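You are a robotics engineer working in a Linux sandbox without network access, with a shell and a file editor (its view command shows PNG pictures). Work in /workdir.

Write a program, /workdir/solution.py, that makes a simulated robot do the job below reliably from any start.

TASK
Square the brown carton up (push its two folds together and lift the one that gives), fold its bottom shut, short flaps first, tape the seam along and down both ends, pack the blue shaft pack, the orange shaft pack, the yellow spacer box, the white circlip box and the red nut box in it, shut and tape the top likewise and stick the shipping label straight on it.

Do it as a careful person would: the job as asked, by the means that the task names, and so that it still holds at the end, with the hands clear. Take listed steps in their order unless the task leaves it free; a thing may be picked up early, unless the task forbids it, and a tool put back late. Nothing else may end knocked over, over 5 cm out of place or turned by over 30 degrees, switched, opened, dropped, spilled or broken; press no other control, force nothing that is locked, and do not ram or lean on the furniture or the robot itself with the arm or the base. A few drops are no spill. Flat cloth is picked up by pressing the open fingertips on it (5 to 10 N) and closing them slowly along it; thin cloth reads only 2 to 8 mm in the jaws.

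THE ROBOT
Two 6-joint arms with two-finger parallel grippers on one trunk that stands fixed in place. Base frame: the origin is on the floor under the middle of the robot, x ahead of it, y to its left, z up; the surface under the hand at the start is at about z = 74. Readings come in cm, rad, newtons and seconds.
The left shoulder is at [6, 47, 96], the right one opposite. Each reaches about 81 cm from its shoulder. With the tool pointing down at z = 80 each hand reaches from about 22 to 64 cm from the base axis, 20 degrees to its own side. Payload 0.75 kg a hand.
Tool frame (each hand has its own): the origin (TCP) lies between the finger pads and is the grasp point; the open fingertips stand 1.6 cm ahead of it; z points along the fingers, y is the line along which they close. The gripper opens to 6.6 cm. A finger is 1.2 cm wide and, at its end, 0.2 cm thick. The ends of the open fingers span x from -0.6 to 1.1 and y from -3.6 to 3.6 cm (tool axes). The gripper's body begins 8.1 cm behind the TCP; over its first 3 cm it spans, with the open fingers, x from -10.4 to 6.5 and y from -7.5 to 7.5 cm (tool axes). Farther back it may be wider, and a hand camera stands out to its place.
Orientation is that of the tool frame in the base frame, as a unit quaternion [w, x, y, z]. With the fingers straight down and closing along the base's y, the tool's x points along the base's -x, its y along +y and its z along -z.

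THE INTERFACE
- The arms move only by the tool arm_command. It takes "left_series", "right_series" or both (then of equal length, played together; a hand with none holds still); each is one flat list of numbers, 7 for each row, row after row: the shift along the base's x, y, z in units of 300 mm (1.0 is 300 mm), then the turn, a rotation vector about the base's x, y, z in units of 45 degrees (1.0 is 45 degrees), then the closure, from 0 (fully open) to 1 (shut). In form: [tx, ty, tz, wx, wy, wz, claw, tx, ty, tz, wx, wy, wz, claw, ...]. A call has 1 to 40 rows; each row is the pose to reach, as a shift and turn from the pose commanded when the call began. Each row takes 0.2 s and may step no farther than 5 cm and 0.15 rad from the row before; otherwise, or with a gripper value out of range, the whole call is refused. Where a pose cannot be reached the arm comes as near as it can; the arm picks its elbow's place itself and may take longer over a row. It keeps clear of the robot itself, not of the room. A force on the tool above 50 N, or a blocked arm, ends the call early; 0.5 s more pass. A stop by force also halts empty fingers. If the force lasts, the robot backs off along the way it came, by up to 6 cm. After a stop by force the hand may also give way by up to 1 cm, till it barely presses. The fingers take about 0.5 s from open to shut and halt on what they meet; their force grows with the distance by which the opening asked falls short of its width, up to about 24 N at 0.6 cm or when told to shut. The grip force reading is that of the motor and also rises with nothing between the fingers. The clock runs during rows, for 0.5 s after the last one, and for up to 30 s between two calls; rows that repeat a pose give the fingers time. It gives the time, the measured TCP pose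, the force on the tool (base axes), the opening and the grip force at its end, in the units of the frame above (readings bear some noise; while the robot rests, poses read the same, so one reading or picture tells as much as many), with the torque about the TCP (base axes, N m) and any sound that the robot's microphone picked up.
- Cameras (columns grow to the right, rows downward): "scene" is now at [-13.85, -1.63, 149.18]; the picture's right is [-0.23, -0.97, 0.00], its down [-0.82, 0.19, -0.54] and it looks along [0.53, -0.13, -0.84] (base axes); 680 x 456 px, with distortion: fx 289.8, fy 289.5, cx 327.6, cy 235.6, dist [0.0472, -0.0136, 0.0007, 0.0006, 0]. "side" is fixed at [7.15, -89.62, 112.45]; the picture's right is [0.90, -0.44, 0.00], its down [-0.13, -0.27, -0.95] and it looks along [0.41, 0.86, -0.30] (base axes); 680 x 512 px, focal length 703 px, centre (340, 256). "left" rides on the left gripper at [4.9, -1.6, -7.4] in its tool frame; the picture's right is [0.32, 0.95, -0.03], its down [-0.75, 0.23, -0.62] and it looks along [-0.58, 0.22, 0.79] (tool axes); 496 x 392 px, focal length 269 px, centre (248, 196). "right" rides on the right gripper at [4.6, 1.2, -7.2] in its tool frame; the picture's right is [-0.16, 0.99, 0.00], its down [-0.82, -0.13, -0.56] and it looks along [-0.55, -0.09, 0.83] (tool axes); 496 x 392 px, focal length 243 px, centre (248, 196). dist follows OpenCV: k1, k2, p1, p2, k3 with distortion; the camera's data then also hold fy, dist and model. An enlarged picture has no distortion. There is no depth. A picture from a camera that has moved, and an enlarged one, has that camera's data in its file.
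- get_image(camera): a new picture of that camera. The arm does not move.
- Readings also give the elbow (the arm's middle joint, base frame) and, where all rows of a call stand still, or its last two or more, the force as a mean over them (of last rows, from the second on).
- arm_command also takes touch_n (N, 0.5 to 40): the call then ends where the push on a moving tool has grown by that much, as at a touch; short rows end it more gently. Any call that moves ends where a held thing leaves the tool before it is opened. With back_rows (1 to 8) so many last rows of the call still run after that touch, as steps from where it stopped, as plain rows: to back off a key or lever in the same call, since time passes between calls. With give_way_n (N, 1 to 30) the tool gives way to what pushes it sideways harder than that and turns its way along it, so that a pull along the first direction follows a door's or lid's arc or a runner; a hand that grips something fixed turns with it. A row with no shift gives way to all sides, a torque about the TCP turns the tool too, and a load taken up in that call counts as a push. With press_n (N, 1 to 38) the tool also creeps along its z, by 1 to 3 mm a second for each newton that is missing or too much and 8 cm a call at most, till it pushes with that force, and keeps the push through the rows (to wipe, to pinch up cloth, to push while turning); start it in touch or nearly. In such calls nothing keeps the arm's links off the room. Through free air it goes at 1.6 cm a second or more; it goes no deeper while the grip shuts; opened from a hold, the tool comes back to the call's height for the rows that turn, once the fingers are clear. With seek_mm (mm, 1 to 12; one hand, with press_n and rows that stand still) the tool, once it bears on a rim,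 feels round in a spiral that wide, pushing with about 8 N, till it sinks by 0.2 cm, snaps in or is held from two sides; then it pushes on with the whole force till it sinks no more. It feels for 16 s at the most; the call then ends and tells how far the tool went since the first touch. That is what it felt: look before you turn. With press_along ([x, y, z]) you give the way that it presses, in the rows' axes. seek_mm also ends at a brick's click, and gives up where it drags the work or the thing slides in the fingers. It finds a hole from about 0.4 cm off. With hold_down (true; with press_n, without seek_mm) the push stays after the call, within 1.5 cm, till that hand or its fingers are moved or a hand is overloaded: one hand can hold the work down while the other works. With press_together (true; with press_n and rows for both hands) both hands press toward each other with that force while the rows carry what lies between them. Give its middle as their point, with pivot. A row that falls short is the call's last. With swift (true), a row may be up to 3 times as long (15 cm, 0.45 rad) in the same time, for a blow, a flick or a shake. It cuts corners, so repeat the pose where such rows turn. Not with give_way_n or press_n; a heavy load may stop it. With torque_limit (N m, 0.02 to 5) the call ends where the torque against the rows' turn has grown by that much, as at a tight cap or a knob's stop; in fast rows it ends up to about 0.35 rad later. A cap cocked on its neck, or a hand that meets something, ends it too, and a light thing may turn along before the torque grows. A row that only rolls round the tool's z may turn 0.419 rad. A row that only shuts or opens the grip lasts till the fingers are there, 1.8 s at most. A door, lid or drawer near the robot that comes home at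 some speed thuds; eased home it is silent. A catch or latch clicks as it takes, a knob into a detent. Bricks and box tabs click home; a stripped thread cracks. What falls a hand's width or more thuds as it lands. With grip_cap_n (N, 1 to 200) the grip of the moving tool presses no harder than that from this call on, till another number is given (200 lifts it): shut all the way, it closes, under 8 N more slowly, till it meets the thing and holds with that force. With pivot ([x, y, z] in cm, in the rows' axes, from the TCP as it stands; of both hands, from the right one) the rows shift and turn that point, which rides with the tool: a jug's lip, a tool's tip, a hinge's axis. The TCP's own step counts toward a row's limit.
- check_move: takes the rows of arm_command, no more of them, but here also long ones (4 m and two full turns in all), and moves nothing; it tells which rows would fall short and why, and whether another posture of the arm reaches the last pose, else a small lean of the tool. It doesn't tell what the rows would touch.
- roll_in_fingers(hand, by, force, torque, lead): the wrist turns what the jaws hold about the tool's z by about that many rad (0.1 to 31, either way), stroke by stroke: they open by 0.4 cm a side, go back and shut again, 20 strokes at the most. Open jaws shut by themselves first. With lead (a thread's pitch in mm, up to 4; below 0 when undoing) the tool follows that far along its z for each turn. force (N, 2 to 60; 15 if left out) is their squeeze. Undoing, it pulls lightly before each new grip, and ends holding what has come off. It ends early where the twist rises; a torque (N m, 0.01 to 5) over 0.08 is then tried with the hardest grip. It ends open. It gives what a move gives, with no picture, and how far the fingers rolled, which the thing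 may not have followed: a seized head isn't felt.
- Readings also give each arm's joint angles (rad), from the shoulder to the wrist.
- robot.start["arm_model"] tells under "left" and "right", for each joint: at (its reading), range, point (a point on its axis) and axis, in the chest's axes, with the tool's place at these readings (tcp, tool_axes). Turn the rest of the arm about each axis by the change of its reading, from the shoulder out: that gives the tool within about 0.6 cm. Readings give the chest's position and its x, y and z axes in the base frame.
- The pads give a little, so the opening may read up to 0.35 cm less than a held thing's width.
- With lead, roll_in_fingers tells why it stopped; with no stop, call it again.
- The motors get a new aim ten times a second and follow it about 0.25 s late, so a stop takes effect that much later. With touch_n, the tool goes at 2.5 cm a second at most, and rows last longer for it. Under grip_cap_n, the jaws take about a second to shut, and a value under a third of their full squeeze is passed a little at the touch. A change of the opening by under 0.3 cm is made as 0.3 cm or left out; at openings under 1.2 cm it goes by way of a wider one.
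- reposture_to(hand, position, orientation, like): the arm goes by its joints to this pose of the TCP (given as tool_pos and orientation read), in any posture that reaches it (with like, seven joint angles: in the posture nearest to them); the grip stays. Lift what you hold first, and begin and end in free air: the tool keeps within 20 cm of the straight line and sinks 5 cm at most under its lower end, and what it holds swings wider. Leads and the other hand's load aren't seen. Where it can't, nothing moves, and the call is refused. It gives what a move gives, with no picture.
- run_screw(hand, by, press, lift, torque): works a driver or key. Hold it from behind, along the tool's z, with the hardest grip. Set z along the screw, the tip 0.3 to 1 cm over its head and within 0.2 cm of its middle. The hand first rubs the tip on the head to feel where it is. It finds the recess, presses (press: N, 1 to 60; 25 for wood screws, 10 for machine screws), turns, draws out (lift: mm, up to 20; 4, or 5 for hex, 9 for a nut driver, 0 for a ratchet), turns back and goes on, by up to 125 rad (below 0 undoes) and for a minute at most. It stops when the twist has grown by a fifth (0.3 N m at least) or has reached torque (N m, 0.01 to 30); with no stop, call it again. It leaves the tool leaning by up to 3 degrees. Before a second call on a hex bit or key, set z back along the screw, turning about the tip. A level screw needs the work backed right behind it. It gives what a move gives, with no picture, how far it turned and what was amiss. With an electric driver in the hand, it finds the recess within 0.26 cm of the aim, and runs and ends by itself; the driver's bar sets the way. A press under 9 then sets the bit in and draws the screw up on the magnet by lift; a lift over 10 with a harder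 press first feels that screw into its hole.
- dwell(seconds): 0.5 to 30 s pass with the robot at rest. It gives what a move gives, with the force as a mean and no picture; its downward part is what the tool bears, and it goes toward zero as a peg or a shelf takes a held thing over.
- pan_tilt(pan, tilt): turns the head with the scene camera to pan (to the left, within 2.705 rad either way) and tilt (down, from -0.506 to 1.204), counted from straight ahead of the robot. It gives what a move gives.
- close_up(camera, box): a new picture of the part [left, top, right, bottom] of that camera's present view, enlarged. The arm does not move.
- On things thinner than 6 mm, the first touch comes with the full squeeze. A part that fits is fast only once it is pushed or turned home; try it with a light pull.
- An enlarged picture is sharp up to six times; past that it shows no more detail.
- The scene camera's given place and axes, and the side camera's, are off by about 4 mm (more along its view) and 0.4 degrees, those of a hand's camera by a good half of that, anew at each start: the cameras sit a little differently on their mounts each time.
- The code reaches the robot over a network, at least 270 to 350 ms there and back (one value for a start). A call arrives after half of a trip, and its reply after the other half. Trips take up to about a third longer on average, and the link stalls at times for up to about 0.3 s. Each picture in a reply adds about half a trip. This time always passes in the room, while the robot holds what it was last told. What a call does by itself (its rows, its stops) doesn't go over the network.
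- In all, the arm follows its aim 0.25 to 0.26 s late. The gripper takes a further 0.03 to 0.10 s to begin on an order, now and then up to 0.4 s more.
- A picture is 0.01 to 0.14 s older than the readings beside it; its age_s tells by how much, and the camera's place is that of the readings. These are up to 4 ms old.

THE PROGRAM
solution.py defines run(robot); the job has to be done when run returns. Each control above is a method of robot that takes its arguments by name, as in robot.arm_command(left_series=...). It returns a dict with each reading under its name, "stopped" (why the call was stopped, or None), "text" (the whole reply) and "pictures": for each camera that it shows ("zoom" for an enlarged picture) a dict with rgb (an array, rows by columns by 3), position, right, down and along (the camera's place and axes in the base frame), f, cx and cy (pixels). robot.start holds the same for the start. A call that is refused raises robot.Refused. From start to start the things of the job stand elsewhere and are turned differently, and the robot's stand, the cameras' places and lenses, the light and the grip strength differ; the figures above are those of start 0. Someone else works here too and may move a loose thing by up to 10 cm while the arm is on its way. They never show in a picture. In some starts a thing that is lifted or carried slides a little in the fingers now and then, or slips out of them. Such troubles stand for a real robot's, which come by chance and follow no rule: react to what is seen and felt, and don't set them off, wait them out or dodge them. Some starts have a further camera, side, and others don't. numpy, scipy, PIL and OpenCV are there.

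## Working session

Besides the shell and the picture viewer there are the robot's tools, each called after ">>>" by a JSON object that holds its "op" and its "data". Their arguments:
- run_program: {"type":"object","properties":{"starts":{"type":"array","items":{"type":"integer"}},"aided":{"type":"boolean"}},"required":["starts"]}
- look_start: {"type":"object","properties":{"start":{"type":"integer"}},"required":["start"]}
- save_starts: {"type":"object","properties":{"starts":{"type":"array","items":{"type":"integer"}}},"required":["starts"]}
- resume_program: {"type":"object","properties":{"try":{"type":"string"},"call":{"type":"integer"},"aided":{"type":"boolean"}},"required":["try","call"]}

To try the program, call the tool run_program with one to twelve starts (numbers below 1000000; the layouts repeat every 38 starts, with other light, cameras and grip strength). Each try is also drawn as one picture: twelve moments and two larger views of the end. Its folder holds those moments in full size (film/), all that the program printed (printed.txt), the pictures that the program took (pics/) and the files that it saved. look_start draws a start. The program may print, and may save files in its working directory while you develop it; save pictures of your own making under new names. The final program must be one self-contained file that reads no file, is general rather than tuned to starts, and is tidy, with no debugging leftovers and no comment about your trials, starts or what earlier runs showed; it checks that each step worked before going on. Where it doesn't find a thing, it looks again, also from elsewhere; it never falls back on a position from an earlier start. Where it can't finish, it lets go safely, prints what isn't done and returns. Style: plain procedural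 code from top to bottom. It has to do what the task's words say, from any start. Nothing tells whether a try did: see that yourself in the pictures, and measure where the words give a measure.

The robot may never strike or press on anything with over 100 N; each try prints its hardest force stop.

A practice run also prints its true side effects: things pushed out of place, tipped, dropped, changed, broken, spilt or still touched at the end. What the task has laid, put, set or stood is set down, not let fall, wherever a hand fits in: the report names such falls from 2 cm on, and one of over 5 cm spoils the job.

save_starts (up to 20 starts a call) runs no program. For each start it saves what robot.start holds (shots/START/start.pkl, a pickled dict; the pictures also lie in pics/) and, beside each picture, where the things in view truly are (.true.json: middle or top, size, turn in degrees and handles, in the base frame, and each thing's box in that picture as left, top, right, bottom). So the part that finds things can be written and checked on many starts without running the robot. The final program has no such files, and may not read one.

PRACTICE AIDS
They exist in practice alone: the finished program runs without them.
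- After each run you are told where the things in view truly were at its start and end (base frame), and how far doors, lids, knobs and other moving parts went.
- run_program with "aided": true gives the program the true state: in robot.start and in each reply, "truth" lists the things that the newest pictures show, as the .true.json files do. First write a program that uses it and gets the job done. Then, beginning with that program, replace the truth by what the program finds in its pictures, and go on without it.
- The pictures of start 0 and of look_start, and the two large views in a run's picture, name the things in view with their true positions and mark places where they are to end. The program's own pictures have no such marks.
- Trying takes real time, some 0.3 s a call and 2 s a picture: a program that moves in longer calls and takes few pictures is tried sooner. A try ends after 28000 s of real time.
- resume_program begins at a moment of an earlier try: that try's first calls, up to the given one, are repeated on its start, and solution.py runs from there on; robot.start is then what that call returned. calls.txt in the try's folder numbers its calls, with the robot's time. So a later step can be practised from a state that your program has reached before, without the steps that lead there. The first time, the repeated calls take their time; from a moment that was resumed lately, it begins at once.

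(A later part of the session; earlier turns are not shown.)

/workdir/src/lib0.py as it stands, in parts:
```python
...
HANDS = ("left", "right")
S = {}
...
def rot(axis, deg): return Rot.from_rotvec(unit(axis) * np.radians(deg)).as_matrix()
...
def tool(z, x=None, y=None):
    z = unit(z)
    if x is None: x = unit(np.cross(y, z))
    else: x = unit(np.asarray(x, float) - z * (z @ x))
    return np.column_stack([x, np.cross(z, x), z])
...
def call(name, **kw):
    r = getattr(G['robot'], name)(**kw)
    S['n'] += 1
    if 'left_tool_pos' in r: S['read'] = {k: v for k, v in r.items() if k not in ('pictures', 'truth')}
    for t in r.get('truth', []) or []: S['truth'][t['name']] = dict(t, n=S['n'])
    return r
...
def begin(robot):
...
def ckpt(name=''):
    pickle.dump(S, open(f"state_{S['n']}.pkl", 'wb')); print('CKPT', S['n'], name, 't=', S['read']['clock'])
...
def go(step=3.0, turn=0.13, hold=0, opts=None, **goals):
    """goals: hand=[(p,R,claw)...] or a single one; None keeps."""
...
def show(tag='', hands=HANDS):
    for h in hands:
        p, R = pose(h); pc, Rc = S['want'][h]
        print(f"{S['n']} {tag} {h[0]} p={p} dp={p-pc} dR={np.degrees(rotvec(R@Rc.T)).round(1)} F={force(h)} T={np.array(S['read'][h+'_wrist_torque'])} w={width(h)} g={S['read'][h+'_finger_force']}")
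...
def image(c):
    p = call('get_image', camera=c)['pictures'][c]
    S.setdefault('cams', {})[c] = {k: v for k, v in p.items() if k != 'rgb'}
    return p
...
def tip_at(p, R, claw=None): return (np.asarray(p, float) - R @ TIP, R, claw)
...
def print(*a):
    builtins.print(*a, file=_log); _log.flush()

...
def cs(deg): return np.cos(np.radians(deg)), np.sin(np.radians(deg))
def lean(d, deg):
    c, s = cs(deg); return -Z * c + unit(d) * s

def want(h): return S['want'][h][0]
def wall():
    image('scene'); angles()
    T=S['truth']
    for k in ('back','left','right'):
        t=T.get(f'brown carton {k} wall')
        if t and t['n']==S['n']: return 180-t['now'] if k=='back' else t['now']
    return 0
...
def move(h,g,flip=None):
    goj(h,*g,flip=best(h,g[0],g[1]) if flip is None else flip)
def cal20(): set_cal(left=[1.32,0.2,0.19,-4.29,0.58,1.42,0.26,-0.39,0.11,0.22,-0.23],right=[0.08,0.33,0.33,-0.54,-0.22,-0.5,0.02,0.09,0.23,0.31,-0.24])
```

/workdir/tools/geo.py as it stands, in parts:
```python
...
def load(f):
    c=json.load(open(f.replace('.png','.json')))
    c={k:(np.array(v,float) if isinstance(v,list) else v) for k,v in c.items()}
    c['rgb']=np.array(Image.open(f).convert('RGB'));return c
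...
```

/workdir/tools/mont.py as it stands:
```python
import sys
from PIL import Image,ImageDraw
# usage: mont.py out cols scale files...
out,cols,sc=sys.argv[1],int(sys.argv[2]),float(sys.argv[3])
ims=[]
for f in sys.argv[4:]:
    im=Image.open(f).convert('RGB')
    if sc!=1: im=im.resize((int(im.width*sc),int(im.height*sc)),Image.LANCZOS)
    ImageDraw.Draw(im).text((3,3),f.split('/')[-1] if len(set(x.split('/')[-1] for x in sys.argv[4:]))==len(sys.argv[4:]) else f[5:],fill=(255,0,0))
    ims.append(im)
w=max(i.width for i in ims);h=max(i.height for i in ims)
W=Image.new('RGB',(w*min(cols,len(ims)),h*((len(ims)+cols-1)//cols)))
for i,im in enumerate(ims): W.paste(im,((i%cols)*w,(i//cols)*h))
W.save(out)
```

```bash
cd /workdir && cat exp/e23.py && cat tools/mk.py && cat tools/last.sh && cat tools/dry.py
```

```text
def square():
    call('pan_tilt',pan=-0.1,tilt=0.85); image('scene')
    c=S['truth']['brown carton']; C=np.array(c['centre']); C[2]-=0.2
    u=rot(Z,c['yaw'])@X; w=np.cross(Z,u)
    S.update(C=C,u=u,w=w)
    def RL(t): return tool(lean(u,t),x=u)
    def RR(t): return tool(lean(-u,t),x=-u)
    pl=C-15.0*u; pr=C+31*u
    go(left=[tip_at(pl+12*Z,RL(22),0.5),tip_at(pl+2*Z,RL(22))],right=[tip_at(pr+12*Z,RR(22),0.5),tip_at(pr+2*Z,RR(22))],step=3)
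    go(left=tip_at(pl-0.2*Z,RL(22)),right=tip_at(pr-0.2*Z,RR(22)),step=0.6); gap('down')
    zr=tip('right')[2]-C[2]; zl=tip('left')[2]-C[2]
    go(right=tip_at(pr+(zr+0.5)*Z,RR(22)),left=tip_at(pl+(zl+0.1)*Z,RL(22)))
    go(right=(want('right')-2*u,),left=(want('left')+2*u,),step=0.5); gap('push')
    H=C+((tip('right')-C)@u-16.4)*u+(zr+0.23)*Z
    go(right=(want('right')-0.5*u+4*Z,),step=0.5); gap('lift')
    l0,r0=want('left'),want('right'); ckpt()
    for k in range(1,6):
        if wall()>8: break
        go(right=(r0-0.7*k*u,),left=(l0+0.5*k*u,),step=0.5); gap('push')
    else: return
    go(right=(r0,),left=(l0,),step=0.5)
    def arc(ph,dz=0.6):
        c,s=cs(ph); R=RR(22)
        return tip_at(H+u*(16*c-0.4-1.1*max(c,0))+Z*(16-dz)*s-0.6*R[:,0],R)
    l0=want('left')
    go(right=[arc(p) for p in range(20,46,5)],step=1)
    go(right=[arc(p) for p in range(50,76,5)],left=[(l0-u*k/6,) for k in range(6)],step=1); gap('75')
    l0=tip('left')
    go(left=[tip_at(l0+0.8*Z+0.2*u,RL(22)),tip_at(l0+0.8*Z+0.2*u,RL(32))],step=1)
    go(right=[arc(p,0.8) for p in range(80,91,5)],step=1); gap('90')
    go(left=[(want('left')+1*Z-2*u,),(want('left')+25*Z-12*u,),(want('left')+30*Z-25*u,)])
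    if wall()<60: return
    go(right=[arc(p,0.8) for p in range(95,136,5)],step=1); wall()
    go(right=[arc(p,0.2) for p in range(130,104,-5)],step=1)
    go(right=(want('right')+3*Z,)); go(right=(want('right')+10*Z+10*u,)); wall(); ckpt()
    return True
def run(robot):
    begin(robot)
    if not square(): return
    z0=S['C'][2]
    c=S['truth']['brown carton']; u=rot(Z,c['yaw'])@X; w=np.cross(Z,u)
    M=np.array(c['centre'])+8.2*Z+0.8*u
    sg={'left':1,'right':-1}
    def hold(h,M,a,e,d):
        Q=rot(u,a); i=sg[h]*u; co,si=cs(e); R=Q@tool(i*co+w*si,x=-w)
        return tip_at(M+Q@(3.0*Z+0.55*w)-i*(13.9+d+0.6*abs(si)),R,0.15)
    def both(l,**kw): go(**{h:[hold(h,*x) for x in l] for h in HANDS},**kw)
    def sq(): return sum(-(pose(h)[0]-want(h))@u*sg[h] for h in HANDS)/2
    def rep(a): s=sq(); print(a,'sq',s.round(2),'contact',(d+s).round(2)); wall(); return s
    for h in HANDS: move(h,hold(h,M+18*Z,0,22,6),0)
    d=-1.0
    both([(M,0,22,4),(M,0,22,1)]); both([(M,0,22,d)],step=0.6); d-=1.2-rep('sq')
    both([(M,0,22,d)],step=0.6)
    ckpt()
    M1=np.array([36,M[1]-4,M[2]+8.5])
    both([(M+4*Z,0,22,d),(M1,0,22,d)],step=1.5); rep('lift')
    for a in (30,60,90):
        both([(M1,-a+15,22,d),(M1,-a,22,d)],turn=0.09); s=rep(a)
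        if s<0.5: return
        d-=1.2-s
    M2=M1.copy(); M2[2]=z0+13.2
    both([(M2,-90,22,d)],step=1); rep('down')
    both([(M2,-90,22,3)],step=0.7); wall(); image('side')
    ckpt()
import sys,base64,glob
# mk.py exp.py [run call]
st=''
if len(sys.argv)>2:
    f=glob.glob(f'/workdir/runs/{sys.argv[2]}*/**/state_{sys.argv[3]}.pkl',recursive=True)[0]
    st=base64.b64encode(open(f,'rb').read()).decode()
open('/workdir/solution.py','w').write(open('/workdir/src/lib0.py').read()+f'\nSTATE={st!r}\n'+open(sys.argv[1]).read())
#!/bin/bash
# last.sh [cols scale pattern ntail]
R=$(ls -d /workdir/runs/* | tail -1); R=${R#/workdir/}; cd /workdir; echo $R
cut -c1-330 $R/log.txt | sed "s/'[a-z]*[BT]': -\?0\.[0-9],\? \?//g" | sed 's/ T=\[[^]]*\]//'; tail -5 $R/printed.txt
if [ -n "$1" ]; then python3 tools/mont.py v/a.png $1 $2 $(ls $R/pics/*.png | grep -v /000_ | grep -E "$3" | tail -${4:-12}); fi
# dry-run of solution.py with an ideal kinematic robot (reach checks only)
import sys,pickle,json,glob,os,numpy as np,importlib.util
os.makedirs('/tmp/dry',exist_ok=True); os.chdir('/tmp/dry')
sp=importlib.util.spec_from_file_location('sol','/workdir/solution.py');m=importlib.util.module_from_spec(sp);sp.loader.exec_module(m)
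s=int(sys.argv[1]); st=pickle.load(open(f'/workdir/shots/{s}/start.pkl','rb'))
st['truth']=[] if m.STATE else [t for f in glob.glob(f'/workdir/shots/{s}/pics/*.true.json') for t in json.load(open(f))['things']]
class Rb:
    start=st
    def rd(s): return dict(m.S['read'],text='',stopped=None,pictures=dict(st['pictures'],zoom=st['pictures']['side']))
    def arm_command(s,**kw):
        r=s.rd()
        for h in m.HANDS:
            if h+'_series' in kw:
                p0,R0=m.S['cmd'][h];q=m.joints(h)
                for row in np.array(kw[h+'_series']).reshape(-1,7):
                    p=p0+row[:3]*30;R=m.Rot.from_rotvec(row[3:6]*np.pi/4).as_matrix()@R0;q=m.ik_near(h,p,R,q)
                r[h+'_tool_pos']=list(p);r[h+'_orientation']=m.to_quat(R);r[h+'_joint angles']=list(np.insert(q,2,0))
                if len(sys.argv)>2: print(m.S['n']+1,h,p,q)
        return r
    def __getattr__(s,n): return lambda **kw:s.rd()
m.run(Rb()); print('dry ok')
```

```bash
cd /workdir; ls runs; ls start0/pics; python3 -c "
import json
d=json.load(open('shots/20/pics/000_scene.true.json'))
for t in d['things']: print(t)
"
```

```text
003_start0
004_start0
005_start0
006_start0
007_start0
008_start0
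009_start20
010_start20
010_start3
011_start20
012_start20
013_start20
014_start20
015_start20
016_start20
017_start20
018_start20
019_start20
020_start20
021_start20
022_start20
023_start20
023_start3
024_start20
025_start20
026_start20
027_start21
027_start3
028_start21
028_start3
000_left.json
000_left.png
000_right.json
000_right.png
000_scene.json
000_scene.png
000_side.json
000_side.png
{'name': 'brown carton', 'centre': [44.3, -0.7, 74.1], 'size': [27.0, 10.1, 0.4], 'yaw': -92.0, 'tilt': 0, 'foot_top_z': [73.9, 74.2]}
{'name': 'blue shaft pack', 'centre': [64.3, -24.6, 75.1], 'size': [24.6, 3.0, 2.8], 'yaw': -84.0, 'tilt': 0, 'foot_top_z': [73.7, 76.5], 'box': [378, 220, 442, 233]}
{'name': 'brown carton inside', 'top': [39.8, -0.5, 82.2], 'size': [25.8, 14.8], 'yaw': -92.0}
{'name': 'orange shaft pack', 'centre': [63.7, 7.4, 75.1], 'size': [24.6, 3.0, 2.8], 'yaw': -90.0, 'tilt': 0, 'foot_top_z': [73.7, 76.5], 'box': [298, 221, 361, 231]}
{'name': 'yellow spacer box', 'centre': [42.9, 37.6, 75.4], 'size': [7.2, 4.8, 3.5], 'yaw': 138.0, 'tilt': 0, 'foot_top_z': [73.7, 77.2], 'box': [224, 254, 252, 280]}
{'name': 'white circlip box', 'centre': [30.3, 18.5, 75.4], 'size': [7.2, 4.8, 3.5], 'yaw': 103.0, 'tilt': 0, 'foot_top_z': [73.7, 77.2], 'box': [274, 289, 300, 312]}
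{'name': 'red nut box', 'centre': [43.8, 28.4, 75.4], 'size': [7.2, 4.8, 3.5], 'yaw': 12.0, 'tilt': 0, 'foot_top_z': [73.7, 77.2], 'box': [257, 253, 273, 277]}
{'name': 'shipping label', 'centre': [54.1, 31.2, 81.2], 'size': [7.6, 11.4, 0.0], 'yaw': -89.0, 'tilt': 0, 'foot_top_z': [81.1, 81.3], 'box': [247, 221, 272, 244]}
{'name': 'brown carton left bottom flap', 'centre': [35.8, 5.2, 74.7], 'handles': [[32.4, 2.7, 74.8]], 'moves': 'turns', 'axis': [-0.04, -1.0, 0.03], 'pivot': [39.8, 5.0, 74.7], 'now': 0.0, 'shut_open': [90.0, 0.0], 'box': [306, 276, 355, 299]}
{'name': 'label feeder', 'centre': [56.7, 31.2, 77.4], 'size': [12.0, 11.8, 7.5], 'yaw': -89.0, 'tilt': 0, 'foot_top_z': [73.7, 81.2], 'box': [242, 216, 284, 251]}
{'name': 'brown carton left wall', 'centre': [44.5, 4.8, 74.7], 'moves': 'turns', 'axis': [-1.0, 0.04, 0.0], 'pivot': [44.2, -3.1, 74.8], 'now': 2.0, 'shut_open': [90.0, 0.0], 'box': [309, 255, 356, 278]}
{'name': 'brown carton front bottom flap', 'centre': [35.2, -0.3, 74.1], 'handles': [[32.1, 4.2, 74.1]], 'moves': 'turns', 'axis': [0.04, 1.0, 0.0], 'pivot': [39.2, -0.5, 74.1], 'now': 0.0, 'shut_open': [90.0, 0.0], 'box': [306, 280, 389, 303]}
{'name': 'brown carton back bottom flap', 'centre': [34.6, -16.3, 75.0], 'handles': [[31.2, -20.6, 75.0]], 'moves': 'turns', 'axis': [-0.04, -1.0, 0.0], 'pivot': [38.6, -16.4, 75.0], 'now': 0.0, 'shut_open': [90.0, 0.0], 'box': [356, 278, 441, 305]}
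{'name': 'brown carton left top flap', 'centre': [53.2, 4.5, 74.7], 'handles': [[56.5, 4.4, 74.7]], 'moves': 'turns', 'axis': [0.04, 1.0, -0.03], 'pivot': [49.2, 4.7, 74.7], 'now': 0.0, 'shut_open': [90.0, 0.0], 'box': [314, 238, 356, 256]}
{'name': 'brown carton back wall', 'centre': [43.7, -16.6, 75.0], 'moves': 'turns', 'axis': [-1.0, 0.04, 0.0], 'pivot': [43.2, -30.1, 74.8], 'now': 178.0, 'shut_open': [90.0, 0.0], 'box': [355, 255, 438, 283]}
{'name': 'brown carton front top flap', 'centre': [53.4, -1.0, 74.1], 'handles': [[56.6, -1.1, 74.1]], 'moves': 'turns', 'axis': [-0.04, -1.0, 0.0], 'pivot': [49.4, -0.9, 74.1], 'now': 0.0, 'shut_open': [90.0, 0.0], 'box': [355, 240, 358, 256]}
```

View /workdir/start0/pics/000_scene.png

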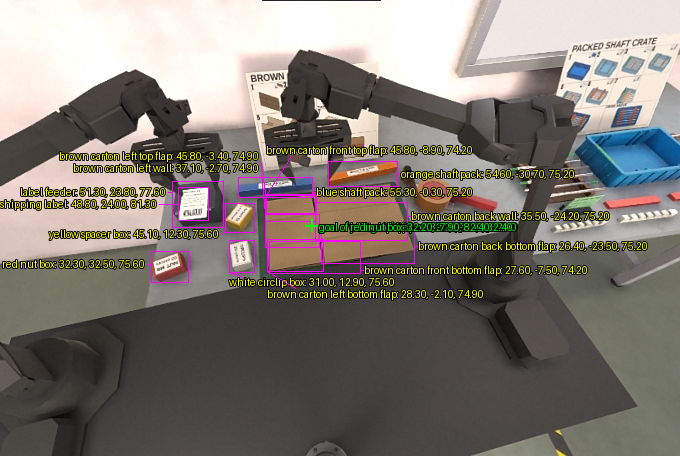

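View /workdir/start0/pics/000_side.png

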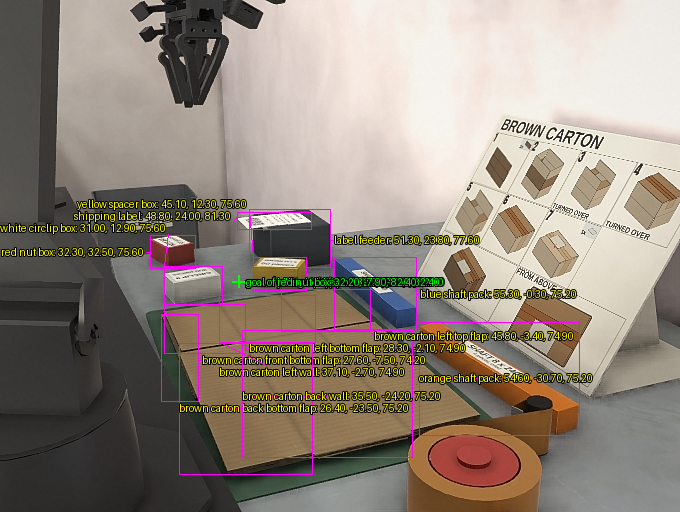

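```bash
cd /workdir && cat > exp/e24.py <<'EOF'
def run(robot):
    begin(robot); cal20(); wall()
    z0=S['C'][2]
    c=S['truth']['brown carton']; u=rot(Z,c['yaw'])@X; w=np.cross(Z,u)
    M=np.array(c['centre'])+8.2*Z+0.6*u
    sg={'left':1,'right':-1}
    def hold(h,M,a,back,claw,yaw=0):
        Q=rot(Z,yaw)@rot(u,a); i=sg[h]*u; R=tool(lean(w,70),x=-Z)
        return tip_at(M+Q@(-8.0*w+0.5*Z-i*13.7-R[:,2]*back),Q@R,claw)
    def both(l,**kw): go(**{h:[hold(h,*x) for x in l] for h in HANDS},**kw)
    for h in HANDS: move(h,hold(h,M+14*Z-sg[h]*6*u,0,8,0.2),0)
    both([(M+6*Z,0,8,0.2),(M,0,7,0.2),(M,0,0,0.2)],step=2)
    both([(M,0,0,1)],hold=3); show('pinch'); wall(); image('side'); ckpt()
    M1=np.array([37,-2,M[2]+8.5])
    both([(M+4*Z,0,0,1),(M+8*Z,-25,0,1),(M1,-50,0,1)],step=1.5,turn=0.09); show(); wall(); image('side')
    both([(M1,-90,0,1,3)],step=1.5,turn=0.09); show(); wall(); image('side')
    M2=M1.copy(); M2[2]=z0+13.2
    both([(M2,-90,0,1,3)],step=1); show(); wall(); image('side')
    S['M']=M2
    ckpt()
EOF
python3 tools/mk.py exp/e24.py 018 42 && python3 tools/dry.py 20 v | tail -12
```

```text
45 right [ 25.66 -21.02 100.97] [ 1.53 -0.09  2.33 -1.27  1.36  2.28]
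46 left [35.47 13.69 83.21] [ 1.24  0.58  2.09 -1.58  1.08  2.64]
46 right [ 33.81 -14.67  83.59] [ 1.3   0.6   2.1  -1.6   1.17  2.72]
47 left [35.47 13.69 83.21] [ 1.24  0.58  2.09 -1.58  1.08  2.64]
47 right [ 33.81 -14.67  83.59] [ 1.3   0.6   2.1  -1.6   1.17  2.72]
50 left [32.36 11.92 99.35] [ 1.    0.12  1.67 -0.15  1.12  1.05]
50 right [ 31.28 -15.3  100.53] [ 1.04  0.03  1.76 -0.31  1.16  1.23]
53 left [ 38.29  11.62 101.19] [0.67 0.59 0.91 0.41 1.86 0.72]
53 right [ 38.44 -15.59 100.6 ] [0.67 0.52 1.05 0.24 1.83 0.71]
56 left [38.3  11.72 97.04] [0.68 0.59 1.04 0.39 1.73 0.68]
56 right [ 38.41 -15.81  96.34] [0.67 0.53 1.17 0.23 1.71 0.69]
dry ok
```

>>> {"op": "resume_program", "data": {"try": "018_start20", "call": 42, "aided": true}}

```text
start 20: the program crashed; ended at 81 s after 4 calls; force stops 0; side effects: ct carton back bottom is still touched; picture: runs/029_start20/film.png
truly, at the start (base frame, cm): brown carton middle [44.3, -0.7, 74.1], turned -92.0 degrees; blue shaft pack middle [64.3, -24.6, 75.1], turned -84.0 degrees; brown carton inside top [39.8, -0.5, 82.2], turned -92.0 degrees; orange shaft pack middle [63.7, 7.4, 75.1], turned -90.0 degrees; yellow spacer box middle [42.9, 37.6, 75.4], turned 138.0 degrees; white circlip box middle [30.3, 18.5, 75.4], turned 103.0 degrees; red nut box middle [43.8, 28.4, 75.4], turned 12.0 degrees; shipping label middle [54.1, 31.2, 81.2], turned -89.0 degrees; brown carton left bottom flap middle [35.8, 5.2, 74.7], turned to 0.0 degrees (shut 90.0, open 0.0); label feeder middle [56.7, 31.2, 77.4], turned -89.0 degrees; brown carton left wall middle [44.5, 4.8, 74.7], turned to 2.0 degrees (shut 90.0, open 0.0); brown carton front bottom flap middle [35.2, -0.3, 74.1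], turned to 0.0 degrees (shut 90.0, open 0.0); brown carton back bottom flap middle [34.6, -16.3, 75.0], turned to 0.0 degrees (shut 90.0, open 0.0); brown carton left top flap middle [53.2, 4.5, 74.7], turned to 0.0 degrees (shut 90.0, open 0.0); brown carton back wall middle [43.7, -16.6, 75.0], turned to 178.0 degrees (shut 90.0, open 0.0); brown carton front top flap middle [53.4, -1.0, 74.1], turned to 0.0 degrees (shut 90.0, open 0.0)
truly, at the end (base frame, cm): brown carton middle [41.5, -1.1, 74.1], turned -101.0 degrees; blue shaft pack middle [64.3, -24.6, 75.1], turned -84.0 degrees; brown carton inside top [37.1, -0.2, 82.2], turned -101.0 degrees; orange shaft pack middle [63.7, 7.4, 75.1], turned -90.0 degrees; yellow spacer box middle [42.9, 37.6, 75.4], turned 138.0 degrees; white circlip box middle [29.9, 20.1, 75.4], turned 108.0 degrees; red nut box middle [43.8, 28.4, 75.4], turned 12.0 degrees; shipping label middle [54.1, 31.2, 81.2], turned -89.0 degrees; brown carton back bottom flap middle [30.2, -10.9, 85.1], turned to 1.2 degrees (shut 90.0, open 0.0); brown carton right bottom flap middle [29.0, -18.5, 79.5], turned to -0.0 degrees (shut 90.0, open 0.0); brown carton left bottom flap middle [34.4, 8.1, 79.7], turned to 1.2 degrees (shut 90.0, open 0.0); brown carton back wall middle [39.1, -12.7, 85.2], turned to 137.7 degrees (shut 90.0, open 0.0); brown carton right wall middle [37.6, -20.3, 79.5], turned to 42.3 degrees (shut 90.0, open 0.0); brown carton left wall middle [43.0, 6.4, 79.8], turned to 42.3 degrees (shut 90.0, open 0.0); brown carton front bottom flap middle [32.5, 0.7, 74.1], turned to 0.7 degrees (shut 90.0, open 0.0); brown carton back top flap middle [48.1, -14.5, 85.2], turned to 0.0 degrees (shut 90.0, open 0.0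)
truly, parts that move: brown carton left bottom flap turns from 90 (shut) to 0 (open) degrees: 0 at the start, 0 to 1.2 on the way, 1.2 at the end; brown carton left wall turns from 90 (shut) to 0 (open) degrees: 2 at the start, 2 to 85.7 on the way, 42.3 at the end; brown carton front bottom flap turns from 90 (shut) to 0 (open) degrees: 0 at the start, 0 to 0.7 on the way, 0.7 at the end; brown carton back bottom flap turns from 90 (shut) to 0 (open) degrees: 0 at the start, 0 to 1.2 on the way, 1.2 at the end; brown carton left top flap turns from 90 (shut) to 0 (open) degrees: 0 at the start, 0 to 0 on the way, 0 at the end; brown carton back wall turns from 90 (shut) to 0 (open) degrees: 178 at the start, 94.3 to 178 on the way, 137.7 at the end; brown carton front top flap turns from 90 (shut) to 0 (open) degrees: 0 at the start, 0 to 0 on the way, 0 at the end; brown carton right wall turns from 90 (shut) to 0 (open) degrees: 85.7 at the start, 42.3 to 85.7 on the way, 42.3 at the end
Traceback (most recent call last):
  File "solution.py", line 235, in run
    both([(M+6*Z,0,8,0.2),(M,0,7,0.2),(M,0,0,0.2)],step=2)
    ~~~~^^^^^^^^^^^^^^^^^^^^^^^^^^^^^^^^^^^^^^^^^^^^^^^^^^
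  File "solution.py", line 233, in both
    def both(l,**kw): go(**{h:[hold(h,*x) for x in l] for h in HANDS},**kw)
                      ~~^^^^^^^^^^^^^^^^^^^^^^^^^^^^^^^^^^^^^^^^^^^^^^^^^^^
  File "solution.py", line 122, in go
    return play(paths, **(opts or {}))
  File "solution.py", line 103, in play
    if 'out of reach' in r['text']: raise RuntimeError(r['text'][-300:])
                                    ^^^^^^^^^^^^^^^^^^^^^^^^^^^^^^^^^^^^
RuntimeError: robot's body; short by 1.0 cm and 0.0 rad)
left joints allow a turn about the tool's z of: [0.698, -0.349]
right joints allow a turn about the tool's z of: [0.349, 0.0]
chest position: [-0.01, 0.01, 96.01]
chest axes: [[1.0, 0.0, 0.0], [0.0, 1.0, 0.0], [0.0, 0.0, 1.0]]
head pan, tilt: [-0.099, 0.85]
```

```bash
cd /workdir && tools/last.sh 4 0.6 'side|scene' 8
```

```text
runs/029_start20
43  carton [43.7, -1.3, 74.1] -93.0 0  {'backwall': 94.3, 'leftwall': 85.7, 'rightwall': 85.7}
goj left [-0.07  0.16  1.44  0.56  1.6   1.46] [ 1.44 -0.07  2.33 -1.31  1.22  2.18]
goj right [0.65 0.45 1.4  0.34 1.07 2.12] [ 1.53 -0.05  2.32 -1.28  1.36  2.25]
  ! 46 ["right hand out of reach, approached as far as the arm can: row 9 (row 9: the arm would meet the robot's body; short by 1.0 cm and 0.0 rad)"]
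left joints allow a turn about the tool's z of: [0.698, -0.349]
right joints allow a turn about the tool's z of: [0.349, 0.0]
chest position: [-0.01, 0.01, 96.01]
chest axes: [[1.0, 0.0, 0.0], [0.0, 1.0, 0.0], [0.0, 0.0, 1.0]]
head pan, tilt: [-0.099, 0.85]
```

View /workdir/v/a.png

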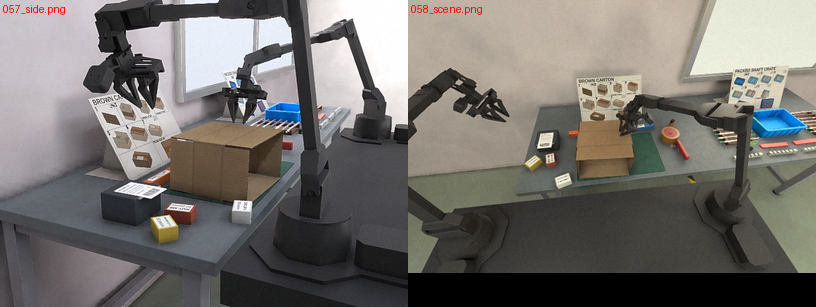

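```bash
cd /workdir && ls runs/029_start20/film; cat tools/mont.py; python3 tools/mont.py v/a.png 3 0.7 $(ls runs/029_start20/film/*.png | tail -6)
```

```text
00_66s.png
01_66s.png
02_67s.png
03_67s.png
04_67s.png
05_73s.png
06_73s.png
07_79s.png
08_79s.png
09_79s.png
10_81s.png
11_81s.png
import sys
from PIL import Image,ImageDraw
# usage: mont.py out cols scale files...
out,cols,sc=sys.argv[1],int(sys.argv[2]),float(sys.argv[3])
ims=[]
for f in sys.argv[4:]:
    im=Image.open(f).convert('RGB')
    if sc!=1: im=im.resize((int(im.width*sc),int(im.height*sc)),Image.LANCZOS)
    ImageDraw.Draw(im).text((3,3),f.split('/')[-1] if len(set(x.split('/')[-1] for x in sys.argv[4:]))==len(sys.argv[4:]) else f[5:],fill=(255,0,0))
    ims.append(im)
w=max(i.width for i in ims);h=max(i.height for i in ims)
W=Image.new('RGB',(w*min(cols,len(ims)),h*((len(ims)+cols-1)//cols)))
for i,im in enumerate(ims): W.paste(im,((i%cols)*w,(i//cols)*h))
W.save(out)
```

View /workdir/v/a.png

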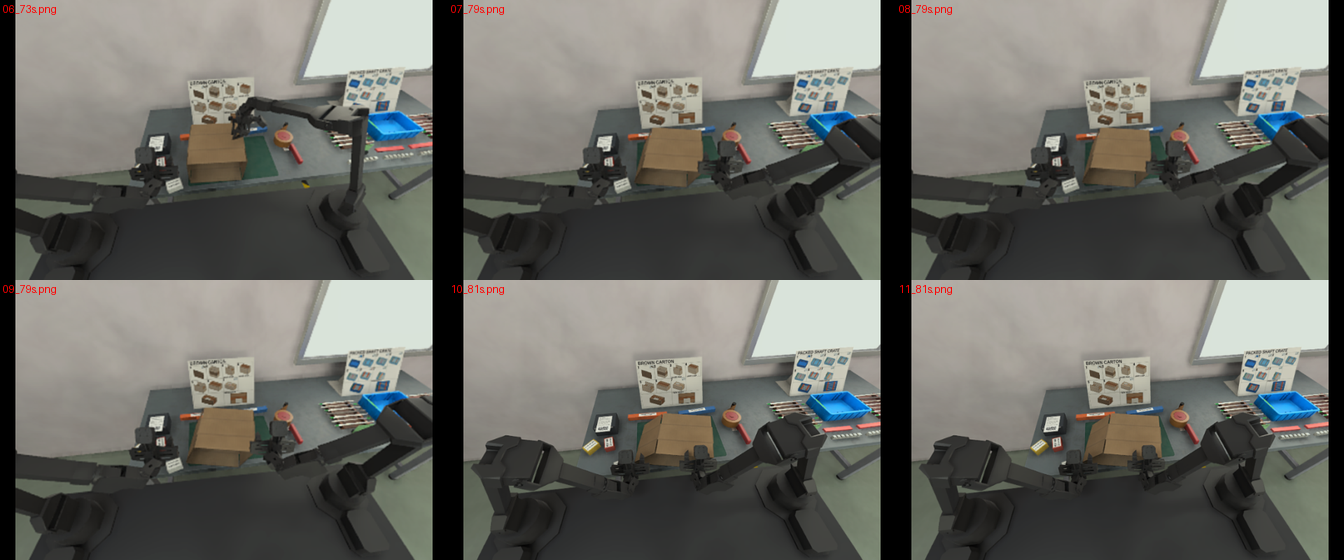

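```bash
cd /workdir && cat > exp/e24.py <<'EOF'
def run(robot):
    begin(robot); cal20(); wall()
    z0=S['C'][2]
    c=S['truth']['brown carton']; u=rot(Z,c['yaw'])@X; w=np.cross(Z,u)
    M=np.array(c['centre'])+8.2*Z+0.6*u
    sg={'left':1,'right':-1}
    def hold(h,M,a,back,claw,yaw=0):
        Q=rot(Z,yaw)@rot(u,a); i=sg[h]*u; R=tool(lean(w,62),x=-Z)
        return tip_at(M+Q@(-9.0*w+1.5*Z-i*13.7-R[:,2]*back),Q@R,claw)
    def both(l,**kw): go(**{h:[hold(h,*x) for x in l] for h in HANDS},**kw)
    go(right=(want('right')+12*u+3*Z,))
    for h in HANDS: move(h,hold(h,M+14*Z-sg[h]*6*u,0,8,0.2),0)
    both([(M+6*Z,0,8,0.2),(M,0,6,0.2),(M,0,0,0.2)],step=2)
    both([(M,0,0,1)],hold=3); show('pinch'); wall(); image('side'); ckpt()
    M1=np.array([35,-2,M[2]+8.5])
    both([(M+4*Z,0,0,1),(M+8*Z,-25,0,1),(M1,-50,0,1)],step=1.5,turn=0.09); show(); wall(); image('side')
    both([(M1,-90,0,1,3)],step=1.5,turn=0.09); show(); wall(); image('side')
    M2=M1.copy(); M2[2]=z0+13.2
    both([(M2,-90,0,1,3)],step=1); show(); wall(); image('side')
    S['M']=M2
    ckpt()
EOF
python3 tools/mk.py exp/e24.py 018 42 && python3 tools/dry.py 20 v | tail -4
```

```text
54 right [ 37.62 -15.63 101.47] [0.65 0.58 0.96 0.33 1.97 0.73]
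57 left [37.46 11.83 99.72] [0.65 0.61 0.95 0.48 1.87 0.7 ]
57 right [ 37.61 -15.83  97.21] [0.65 0.58 1.09 0.31 1.85 0.69]
dry ok
```

>>> {"op": "resume_program", "data": {"try": "018_start20", "call": 42, "aided": true}}

```text
start 20: the program ran to its end; ended at 99 s after 17 calls; force stops 0; side effects: ct carton left bottom is still touched; ct carton right bottom is still touched; picture: runs/030_start20/film.png
truly, at the start (base frame, cm): brown carton middle [44.3, -0.7, 74.1], turned -92.0 degrees; blue shaft pack middle [64.3, -24.6, 75.1], turned -84.0 degrees; brown carton inside top [39.8, -0.5, 82.2], turned -92.0 degrees; orange shaft pack middle [63.7, 7.4, 75.1], turned -90.0 degrees; yellow spacer box middle [42.9, 37.6, 75.4], turned 138.0 degrees; white circlip box middle [30.3, 18.5, 75.4], turned 103.0 degrees; red nut box middle [43.8, 28.4, 75.4], turned 12.0 degrees; shipping label middle [54.1, 31.2, 81.2], turned -89.0 degrees; brown carton left bottom flap middle [35.8, 5.2, 74.7], turned to 0.0 degrees (shut 90.0, open 0.0); label feeder middle [56.7, 31.2, 77.4], turned -89.0 degrees; brown carton left wall middle [44.5, 4.8, 74.7], turned to 2.0 degrees (shut 90.0, open 0.0); brown carton front bottom flap middle [35.2, -0.3, 74.1], turned to 0.0 degrees (shut 90.0, open 0.0); brown carton back bottom flap middle [34.6, -16.3, 75.0], turned to 0.0 degrees (shut 90.0, open 0.0); brown carton left top flap middle [53.2, 4.5, 74.7], turned to 0.0 degrees (shut 90.0, open 0.0); brown carton back wall middle [43.7, -16.6, 75.0], turned to 178.0 degrees (shut 90.0, open 0.0); brown carton front top flap middle [53.4, -1.0, 74.1], turned to 0.0 degrees (shut 90.0, open 0.0)
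truly, at the end (base frame, cm): brown carton middle [27.2, -1.9, 86.8], turned -90.0 degrees; blue shaft pack middle [64.3, -24.6, 75.1], turned -84.0 degrees; brown carton inside top [35.3, -1.8, 91.4], turned -90.0 degrees; orange shaft pack middle [63.7, 7.4, 75.1], turned -90.0 degrees; yellow spacer box middle [42.9, 37.6, 75.4], turned 138.0 degrees; white circlip box middle [29.9, 20.1, 75.4], turned 108.0 degrees; red nut box middle [43.8, 28.4, 75.4], turned 12.0 degrees; shipping label middle [54.1, 31.2, 81.2], turned -89.0 degrees; brown carton right bottom flap middle [35.3, -15.6, 95.7], turned to -0.2 degrees (shut 90.0, open 0.0); brown carton left bottom flap middle [35.2, 11.8, 95.7], turned to -0.4 degrees (shut 90.0, open 0.0); brown carton left wall middle [35.3, 11.8, 86.9], turned to 89.1 degrees (shut 90.0, open 0.0); brown carton right wall middle [35.4, -15.6, 86.9], turned to 89.1 degrees (shut 90.0, open 0.0); brown carton back bottom flap middle [43.4, -2.0, 96.2], turned to 0.0 degrees (shut 90.0, open 0.0); brown carton front bottom flap middle [27.1, -1.9, 96.0], turned to 0.2 degrees (shut 90.0, open 0.0); brown carton back wall middle [43.5, -2.0, 87.0], turned to 90.9 degrees (shut 90.0, open 0.0); brown carton left top flap middle [35.4, 11.8, 78.2], turned to 0.0 degrees (shut 90.0, open 0.0)
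truly, parts that move: brown carton left bottom flap turns from 90 (shut) to 0 (open) degrees: 0 at the start, -0.6 to 1.7 on the way, -0.4 at the end; brown carton left wall turns from 90 (shut) to 0 (open) degrees: 2 at the start, 2 to 89.3 on the way, 89.1 at the end; brown carton front bottom flap turns from 90 (shut) to 0 (open) degrees: 0 at the start, 0 to 0.2 on the way, 0.2 at the end; brown carton back bottom flap turns from 90 (shut) to 0 (open) degrees: 0 at the start, 0 to 0 on the way, 0 at the end; brown carton left top flap turns from 90 (shut) to 0 (open) degrees: 0 at the start, 0 to 0 on the way, 0 at the end; brown carton back wall turns from 90 (shut) to 0 (open) degrees: 178 at the start, 90.7 to 178 on the way, 90.9 at the end; brown carton front top flap turns from 90 (shut) to 0 (open) degrees: 0 at the start, 0 to 0 on the way, 0 at the end; brown carton right wall turns from 90 (shut) to 0 (open) degrees: 85.7 at the start, 85.7 to 89.3 on the way, 89.1 at the end
```

```bash
cd /workdir && tools/last.sh 4 0.6 'side|scene' 8
```

```text
runs/030_start20
43  carton [43.7, -1.3, 74.1] -93.0 0  {'backwall': 94.3, 'leftwall': 85.7, 'rightwall': 85.7}
goj left [-0.07  0.16  1.44  0.56  1.6   1.46] [ 1.42 -0.17  2.24 -1.13  1.18  1.94]
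goj right [0.42 0.2  1.67 0.38 1.12 1.88] [ 1.51 -0.16  2.24 -1.13  1.33  2.04]
48 pinch l p=[34.34 12.28 84.75] dp=[ 0.24 -0.04 -0.02] dR=[-0.5  0.1  0.3] F=[-2.7  7.4  5.2] w=0.25 g=29.8
48 pinch r p=[ 32.81 -14.96  84.61] dp=[ 0.14  0.08 -0.17] dR=[ 0.8  0.3 -0.2] F=[-1.8 -6.2  5. ] w=0.25 g=30.4
49  carton [43.8, -1.5, 74.1] -93.0 0  {'backwall': 91.7, 'leftB': 1.7, 'leftwall': 88.3, 'rightwall': 88.3}
CKPT 50  t= 85.7
51  l p=[ 31.    11.96 100.02] dp=[ 0.    0.03 -0.25] dR=[-0.1  0.  -0.1] F=[-6.1  9.3 -4.1] w=0.23 g=29.7
51  r p=[ 29.52 -15.44 100.2 ] dp=[-0.05 -0.01 -0.08] dR=[-0.1  0.  -0.2] F=[-1.1 -0.4 -6.5] w=0.25 g=30.2
52  carton [28.7, -1.6, 85.5] -93.0 50  {'backwall': 90.9, 'leftwall': 89.1, 'rightwall': 89.1}
54  l p=[ 37.57  11.76 100.84] dp=[ 0.1   0.06 -0.26] dR=[0.1 0.2 0.3] F=[-15.2  11.2  -7.3] w=0.23 g=30.1
54  r p=[ 37.55 -15.65 100.86] dp=[ 0.08  0.05 -0.23] dR=[0.  0.2 0. ] F=[-14.4  -9.9  -6.4] w=0.25 g=29.6
55  carton [27.0, -1.9, 90.5] -90.0 90  {'backwall': 90.7, 'leftwall': 89.3, 'rightwall': 89.3}
57  l p=[37.62 11.78 97.15] dp=[ 0.15  0.08 -0.25] dR=[ 0.2 -0.2 -0. ] F=[ 15.9 -13.5   3.4] w=0.23 g=30.0
57  r p=[ 37.58 -15.63  97.33] dp=[ 0.11  0.07 -0.07] dR=[ 0.   0.1 -0.1] F=[11.1  8.6 16.6] w=0.25 g=30.4
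58  carton [27.2, -1.9, 86.8] -90.0 89  {'backwall': 90.9, 'leftwall': 89.1, 'rightwall': 89.1}
CKPT 59  t= 97.9
```

View /workdir/v/a.png

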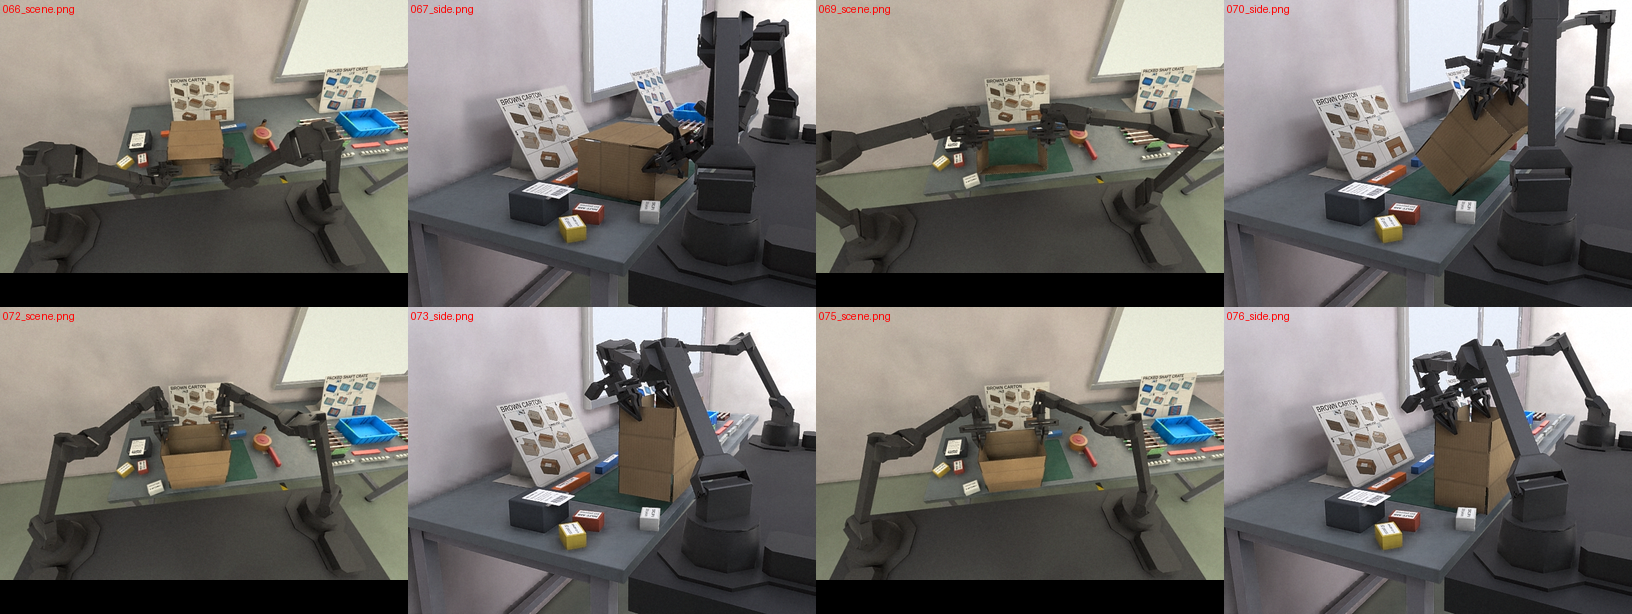

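```bash
cd /workdir && cat > exp/e25.py <<'EOF'
def run(robot):
    begin(robot)
    u=-Y; w=X; M=np.array([35.3,-1.9,86.9])
    sg={'left':1,'right':-1}
    go(**{h:(None,None,0.5) for h in HANDS},hold=2)
    go(**{h:(want(h)+7*Z,) for h in HANDS}); wall()
    def at(h,ang,r,out=0,up=0):
        i=sg[h]*u; R=tool(-Z+0.2*i+0.2*w,y=-u); c,s=cs(ang)
        return tip_at(M-i*13.7+4.7*Z+r*(c*Z+s*i)+0.4*(s*Z-c*i)-out*i+up*Z,R,1)
    def both(l,**kw): go(**{h:[at(h,*x) for x in l] for h in HANDS},**kw)
    both([(0,11,2),(0,6,2),(0,6)])
    both([(a,5.5) for a in range(15,91,15)],step=1.5); wall()
    both([(90,5.5,0,8)]); wall()
    both([(90,5.5),(105,5),(120,5)],step=1); wall(); show()
    both([(90,5.5,0,8)]); wall()
    both([(90,5.5),(105,5),(120,5),(135,4.5),(145,4.5)],step=1); wall(); show(); image('side')
    both([(90,4.5,0,8)]); wall(); image('side')
    call('dwell',seconds=5); wall()
    ckpt()
EOF
python3 tools/mk.py exp/e25.py 030 59 && python3 tools/dry.py 20 v | tail -4
```

```text
72 right [ 35.43 -12.87  91.2 ] [ 0.86  0.22  1.84 -0.01  0.77  0.88]
75 left [ 34.7    7.53 104.2 ] [0.9  0.19 1.41 0.12 1.18 0.89]
75 right [ 34.99 -11.21 103.67] [ 0.89  0.13  1.52 -0.01  1.17  0.91]
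dry ok
```

>>> {"op": "resume_program", "data": {"try": "030_start20", "call": 59, "aided": true}}

```text
start 20: the program ran to its end; ended at 134 s after 20 calls; force stops 0; side effects: none; picture: runs/031_start20/film.png
truly, at the start (base frame, cm): brown carton middle [44.3, -0.7, 74.1], turned -92.0 degrees; blue shaft pack middle [64.3, -24.6, 75.1], turned -84.0 degrees; brown carton inside top [39.8, -0.5, 82.2], turned -92.0 degrees; orange shaft pack middle [63.7, 7.4, 75.1], turned -90.0 degrees; yellow spacer box middle [42.9, 37.6, 75.4], turned 138.0 degrees; white circlip box middle [30.3, 18.5, 75.4], turned 103.0 degrees; red nut box middle [43.8, 28.4, 75.4], turned 12.0 degrees; shipping label middle [54.1, 31.2, 81.2], turned -89.0 degrees; brown carton left bottom flap middle [35.8, 5.2, 74.7], turned to 0.0 degrees (shut 90.0, open 0.0); label feeder middle [56.7, 31.2, 77.4], turned -89.0 degrees; brown carton left wall middle [44.5, 4.8, 74.7], turned to 2.0 degrees (shut 90.0, open 0.0); brown carton front bottom flap middle [35.2, -0.3, 74.1], turned to 0.0 degrees (shut 90.0, open 0.0); brown carton back bottom flap middle [34.6, -16.3, 75.0], turned to 0.0 degrees (shut 90.0, open 0.0); brown carton left top flap middle [53.2, 4.5, 74.7], turned to 0.0 degrees (shut 90.0, open 0.0); brown carton back wall middle [43.7, -16.6, 75.0], turned to 178.0 degrees (shut 90.0, open 0.0); brown carton front top flap middle [53.4, -1.0, 74.1], turned to 0.0 degrees (shut 90.0, open 0.0)
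truly, at the end (base frame, cm): brown carton middle [27.0, -1.9, 86.8], turned -90.0 degrees; blue shaft pack middle [64.3, -24.6, 75.1], turned -84.0 degrees; brown carton inside top [35.1, -1.9, 91.4], turned -90.0 degrees; orange shaft pack middle [63.7, 7.4, 75.1], turned -90.0 degrees; yellow spacer box middle [42.9, 37.6, 75.4], turned 138.0 degrees; white circlip box middle [29.9, 20.1, 75.4], turned 108.0 degrees; red nut box middle [43.8, 28.4, 75.4], turned 12.0 degrees; shipping label middle [54.1, 31.2, 81.2], turned -89.0 degrees; brown carton right bottom flap middle [35.3, -12.0, 92.8], turned to 73.5 degrees (shut 90.0, open 0.0); brown carton left bottom flap middle [35.0, 7.5, 92.4], turned to 79.2 degrees (shut 90.0, open 0.0); brown carton back bottom flap middle [43.3, -2.5, 96.2], turned to -0.0 degrees (shut 90.0, open 0.0); brown carton front bottom flap middle [26.9, -1.9, 96.0], turned to -0.5 degrees (shut 90.0, open 0.0); brown carton left wall middle [35.2, 11.5, 86.9], turned to 87.6 degrees (shut 90.0, open 0.0); brown carton right wall middle [35.2, -15.9, 86.9], turned to 87.6 degrees (shut 90.0, open 0.0); brown carton back wall middle [43.4, -2.5, 87.0], turned to 92.4 degrees (shut 90.0, open 0.0); brown carton left top flap middle [35.3, 11.5, 78.2], turned to 0.0 degrees (shut 90.0, open 0.0)
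truly, parts that move: brown carton left bottom flap turns from 90 (shut) to 0 (open) degrees: 0 at the start, -0.6 to 144 on the way, 79.2 at the end; brown carton left wall turns from 90 (shut) to 0 (open) degrees: 2 at the start, 2 to 89.3 on the way, 87.6 at the end; brown carton front bottom flap turns from 90 (shut) to 0 (open) degrees: 0 at the start, -0.5 to 0.2 on the way, -0.5 at the end; brown carton back bottom flap turns from 90 (shut) to 0 (open) degrees: 0 at the start, 0 to 0 on the way, -0 at the end; brown carton left top flap turns from 90 (shut) to 0 (open) degrees: 0 at the start, 0 to 0 on the way, 0 at the end; brown carton back wall turns from 90 (shut) to 0 (open) degrees: 178 at the start, 90.7 to 178 on the way, 92.4 at the end; brown carton front top flap turns from 90 (shut) to 0 (open) degrees: 0 at the start, 0 to 0 on the way, 0 at the end; brown carton right wall turns from 90 (shut) to 0 (open) degrees: 85.7 at the start, 85.7 to 89.3 on the way, 87.6 at the end
```

```bash
cd /workdir && tools/last.sh 4 0.6 'side|scene' 8
```

```text
runs/031_start20
62  carton [27.2, -1.9, 86.8] -90.0 89  {'backwall': 90.9, 'leftwall': 89.1, 'rightwall': 89.1}
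65  carton [27.3, -1.7, 86.8] -90.0 89  {'backwall': 91.4, 'leftB': 88.7, 'leftwall': 88.6, 'rightB': 88.9, 'rightwall': 88.6}
67  carton [27.1, -1.7, 86.8] -90.0 89  {'backwall': 91.6, 'leftB': 45.5, 'leftwall': 88.4, 'rightB': 45.8, 'rightwall': 88.4}
69  carton [27.0, -2.9, 86.8] -89.0 89  {'backwall': 91.9, 'leftB': 122.9, 'leftwall': 88.1, 'rightB': 112.2, 'rightwall': 88.1}
69  l p=[35.1   7.2  91.31] dp=[-0.14 -0.38  0.27] dR=[-0.5 -0.2 -0.3] F=[ 0.2 -5.4  7.1] w=0.0 g=23.3
69  r p=[ 35.14 -11.02  91.28] dp=[-0.09  0.36  0.25] dR=[ 0.7 -0.2  0.1] F=[1.6 6.6 5.1] w=0.0 g=23.3
71  carton [27.1, -2.2, 86.8] -90.0 89  {'backwall': 92.5, 'leftB': 65.7, 'leftwall': 87.5, 'rightB': 59.8, 'rightwall': 87.5}
73  carton [27.0, -2.1, 86.8] -90.0 89  {'backwall': 93.0, 'leftB': 144.0, 'leftwall': 87.0, 'rightB': 134.0, 'rightwall': 87.0}
73  l p=[35.04  8.77 90.03] dp=[-0.2  -0.43  0.29] dR=[-0.9  0.   0. ] F=[  6.2 -12.6   0. ] w=0.0 g=23.8
73  r p=[ 35.04 -12.57  90.04] dp=[-0.2   0.43  0.31] dR=[ 0.7 -0.1  0.2] F=[ 5.4 12.   2.4] w=0.0 g=23.1
76  carton [27.0, -1.9, 86.8] -90.0 89  {'backwall': 92.4, 'leftB': 79.2, 'leftwall': 87.6, 'rightB': 73.5, 'rightwall': 87.6}
79  carton [27.0, -1.9, 86.8] -90.0 89  {'backwall': 92.4, 'leftB': 79.2, 'leftwall': 87.6, 'rightB': 73.5, 'rightwall': 87.6}
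CKPT 79  t= 133.0
```

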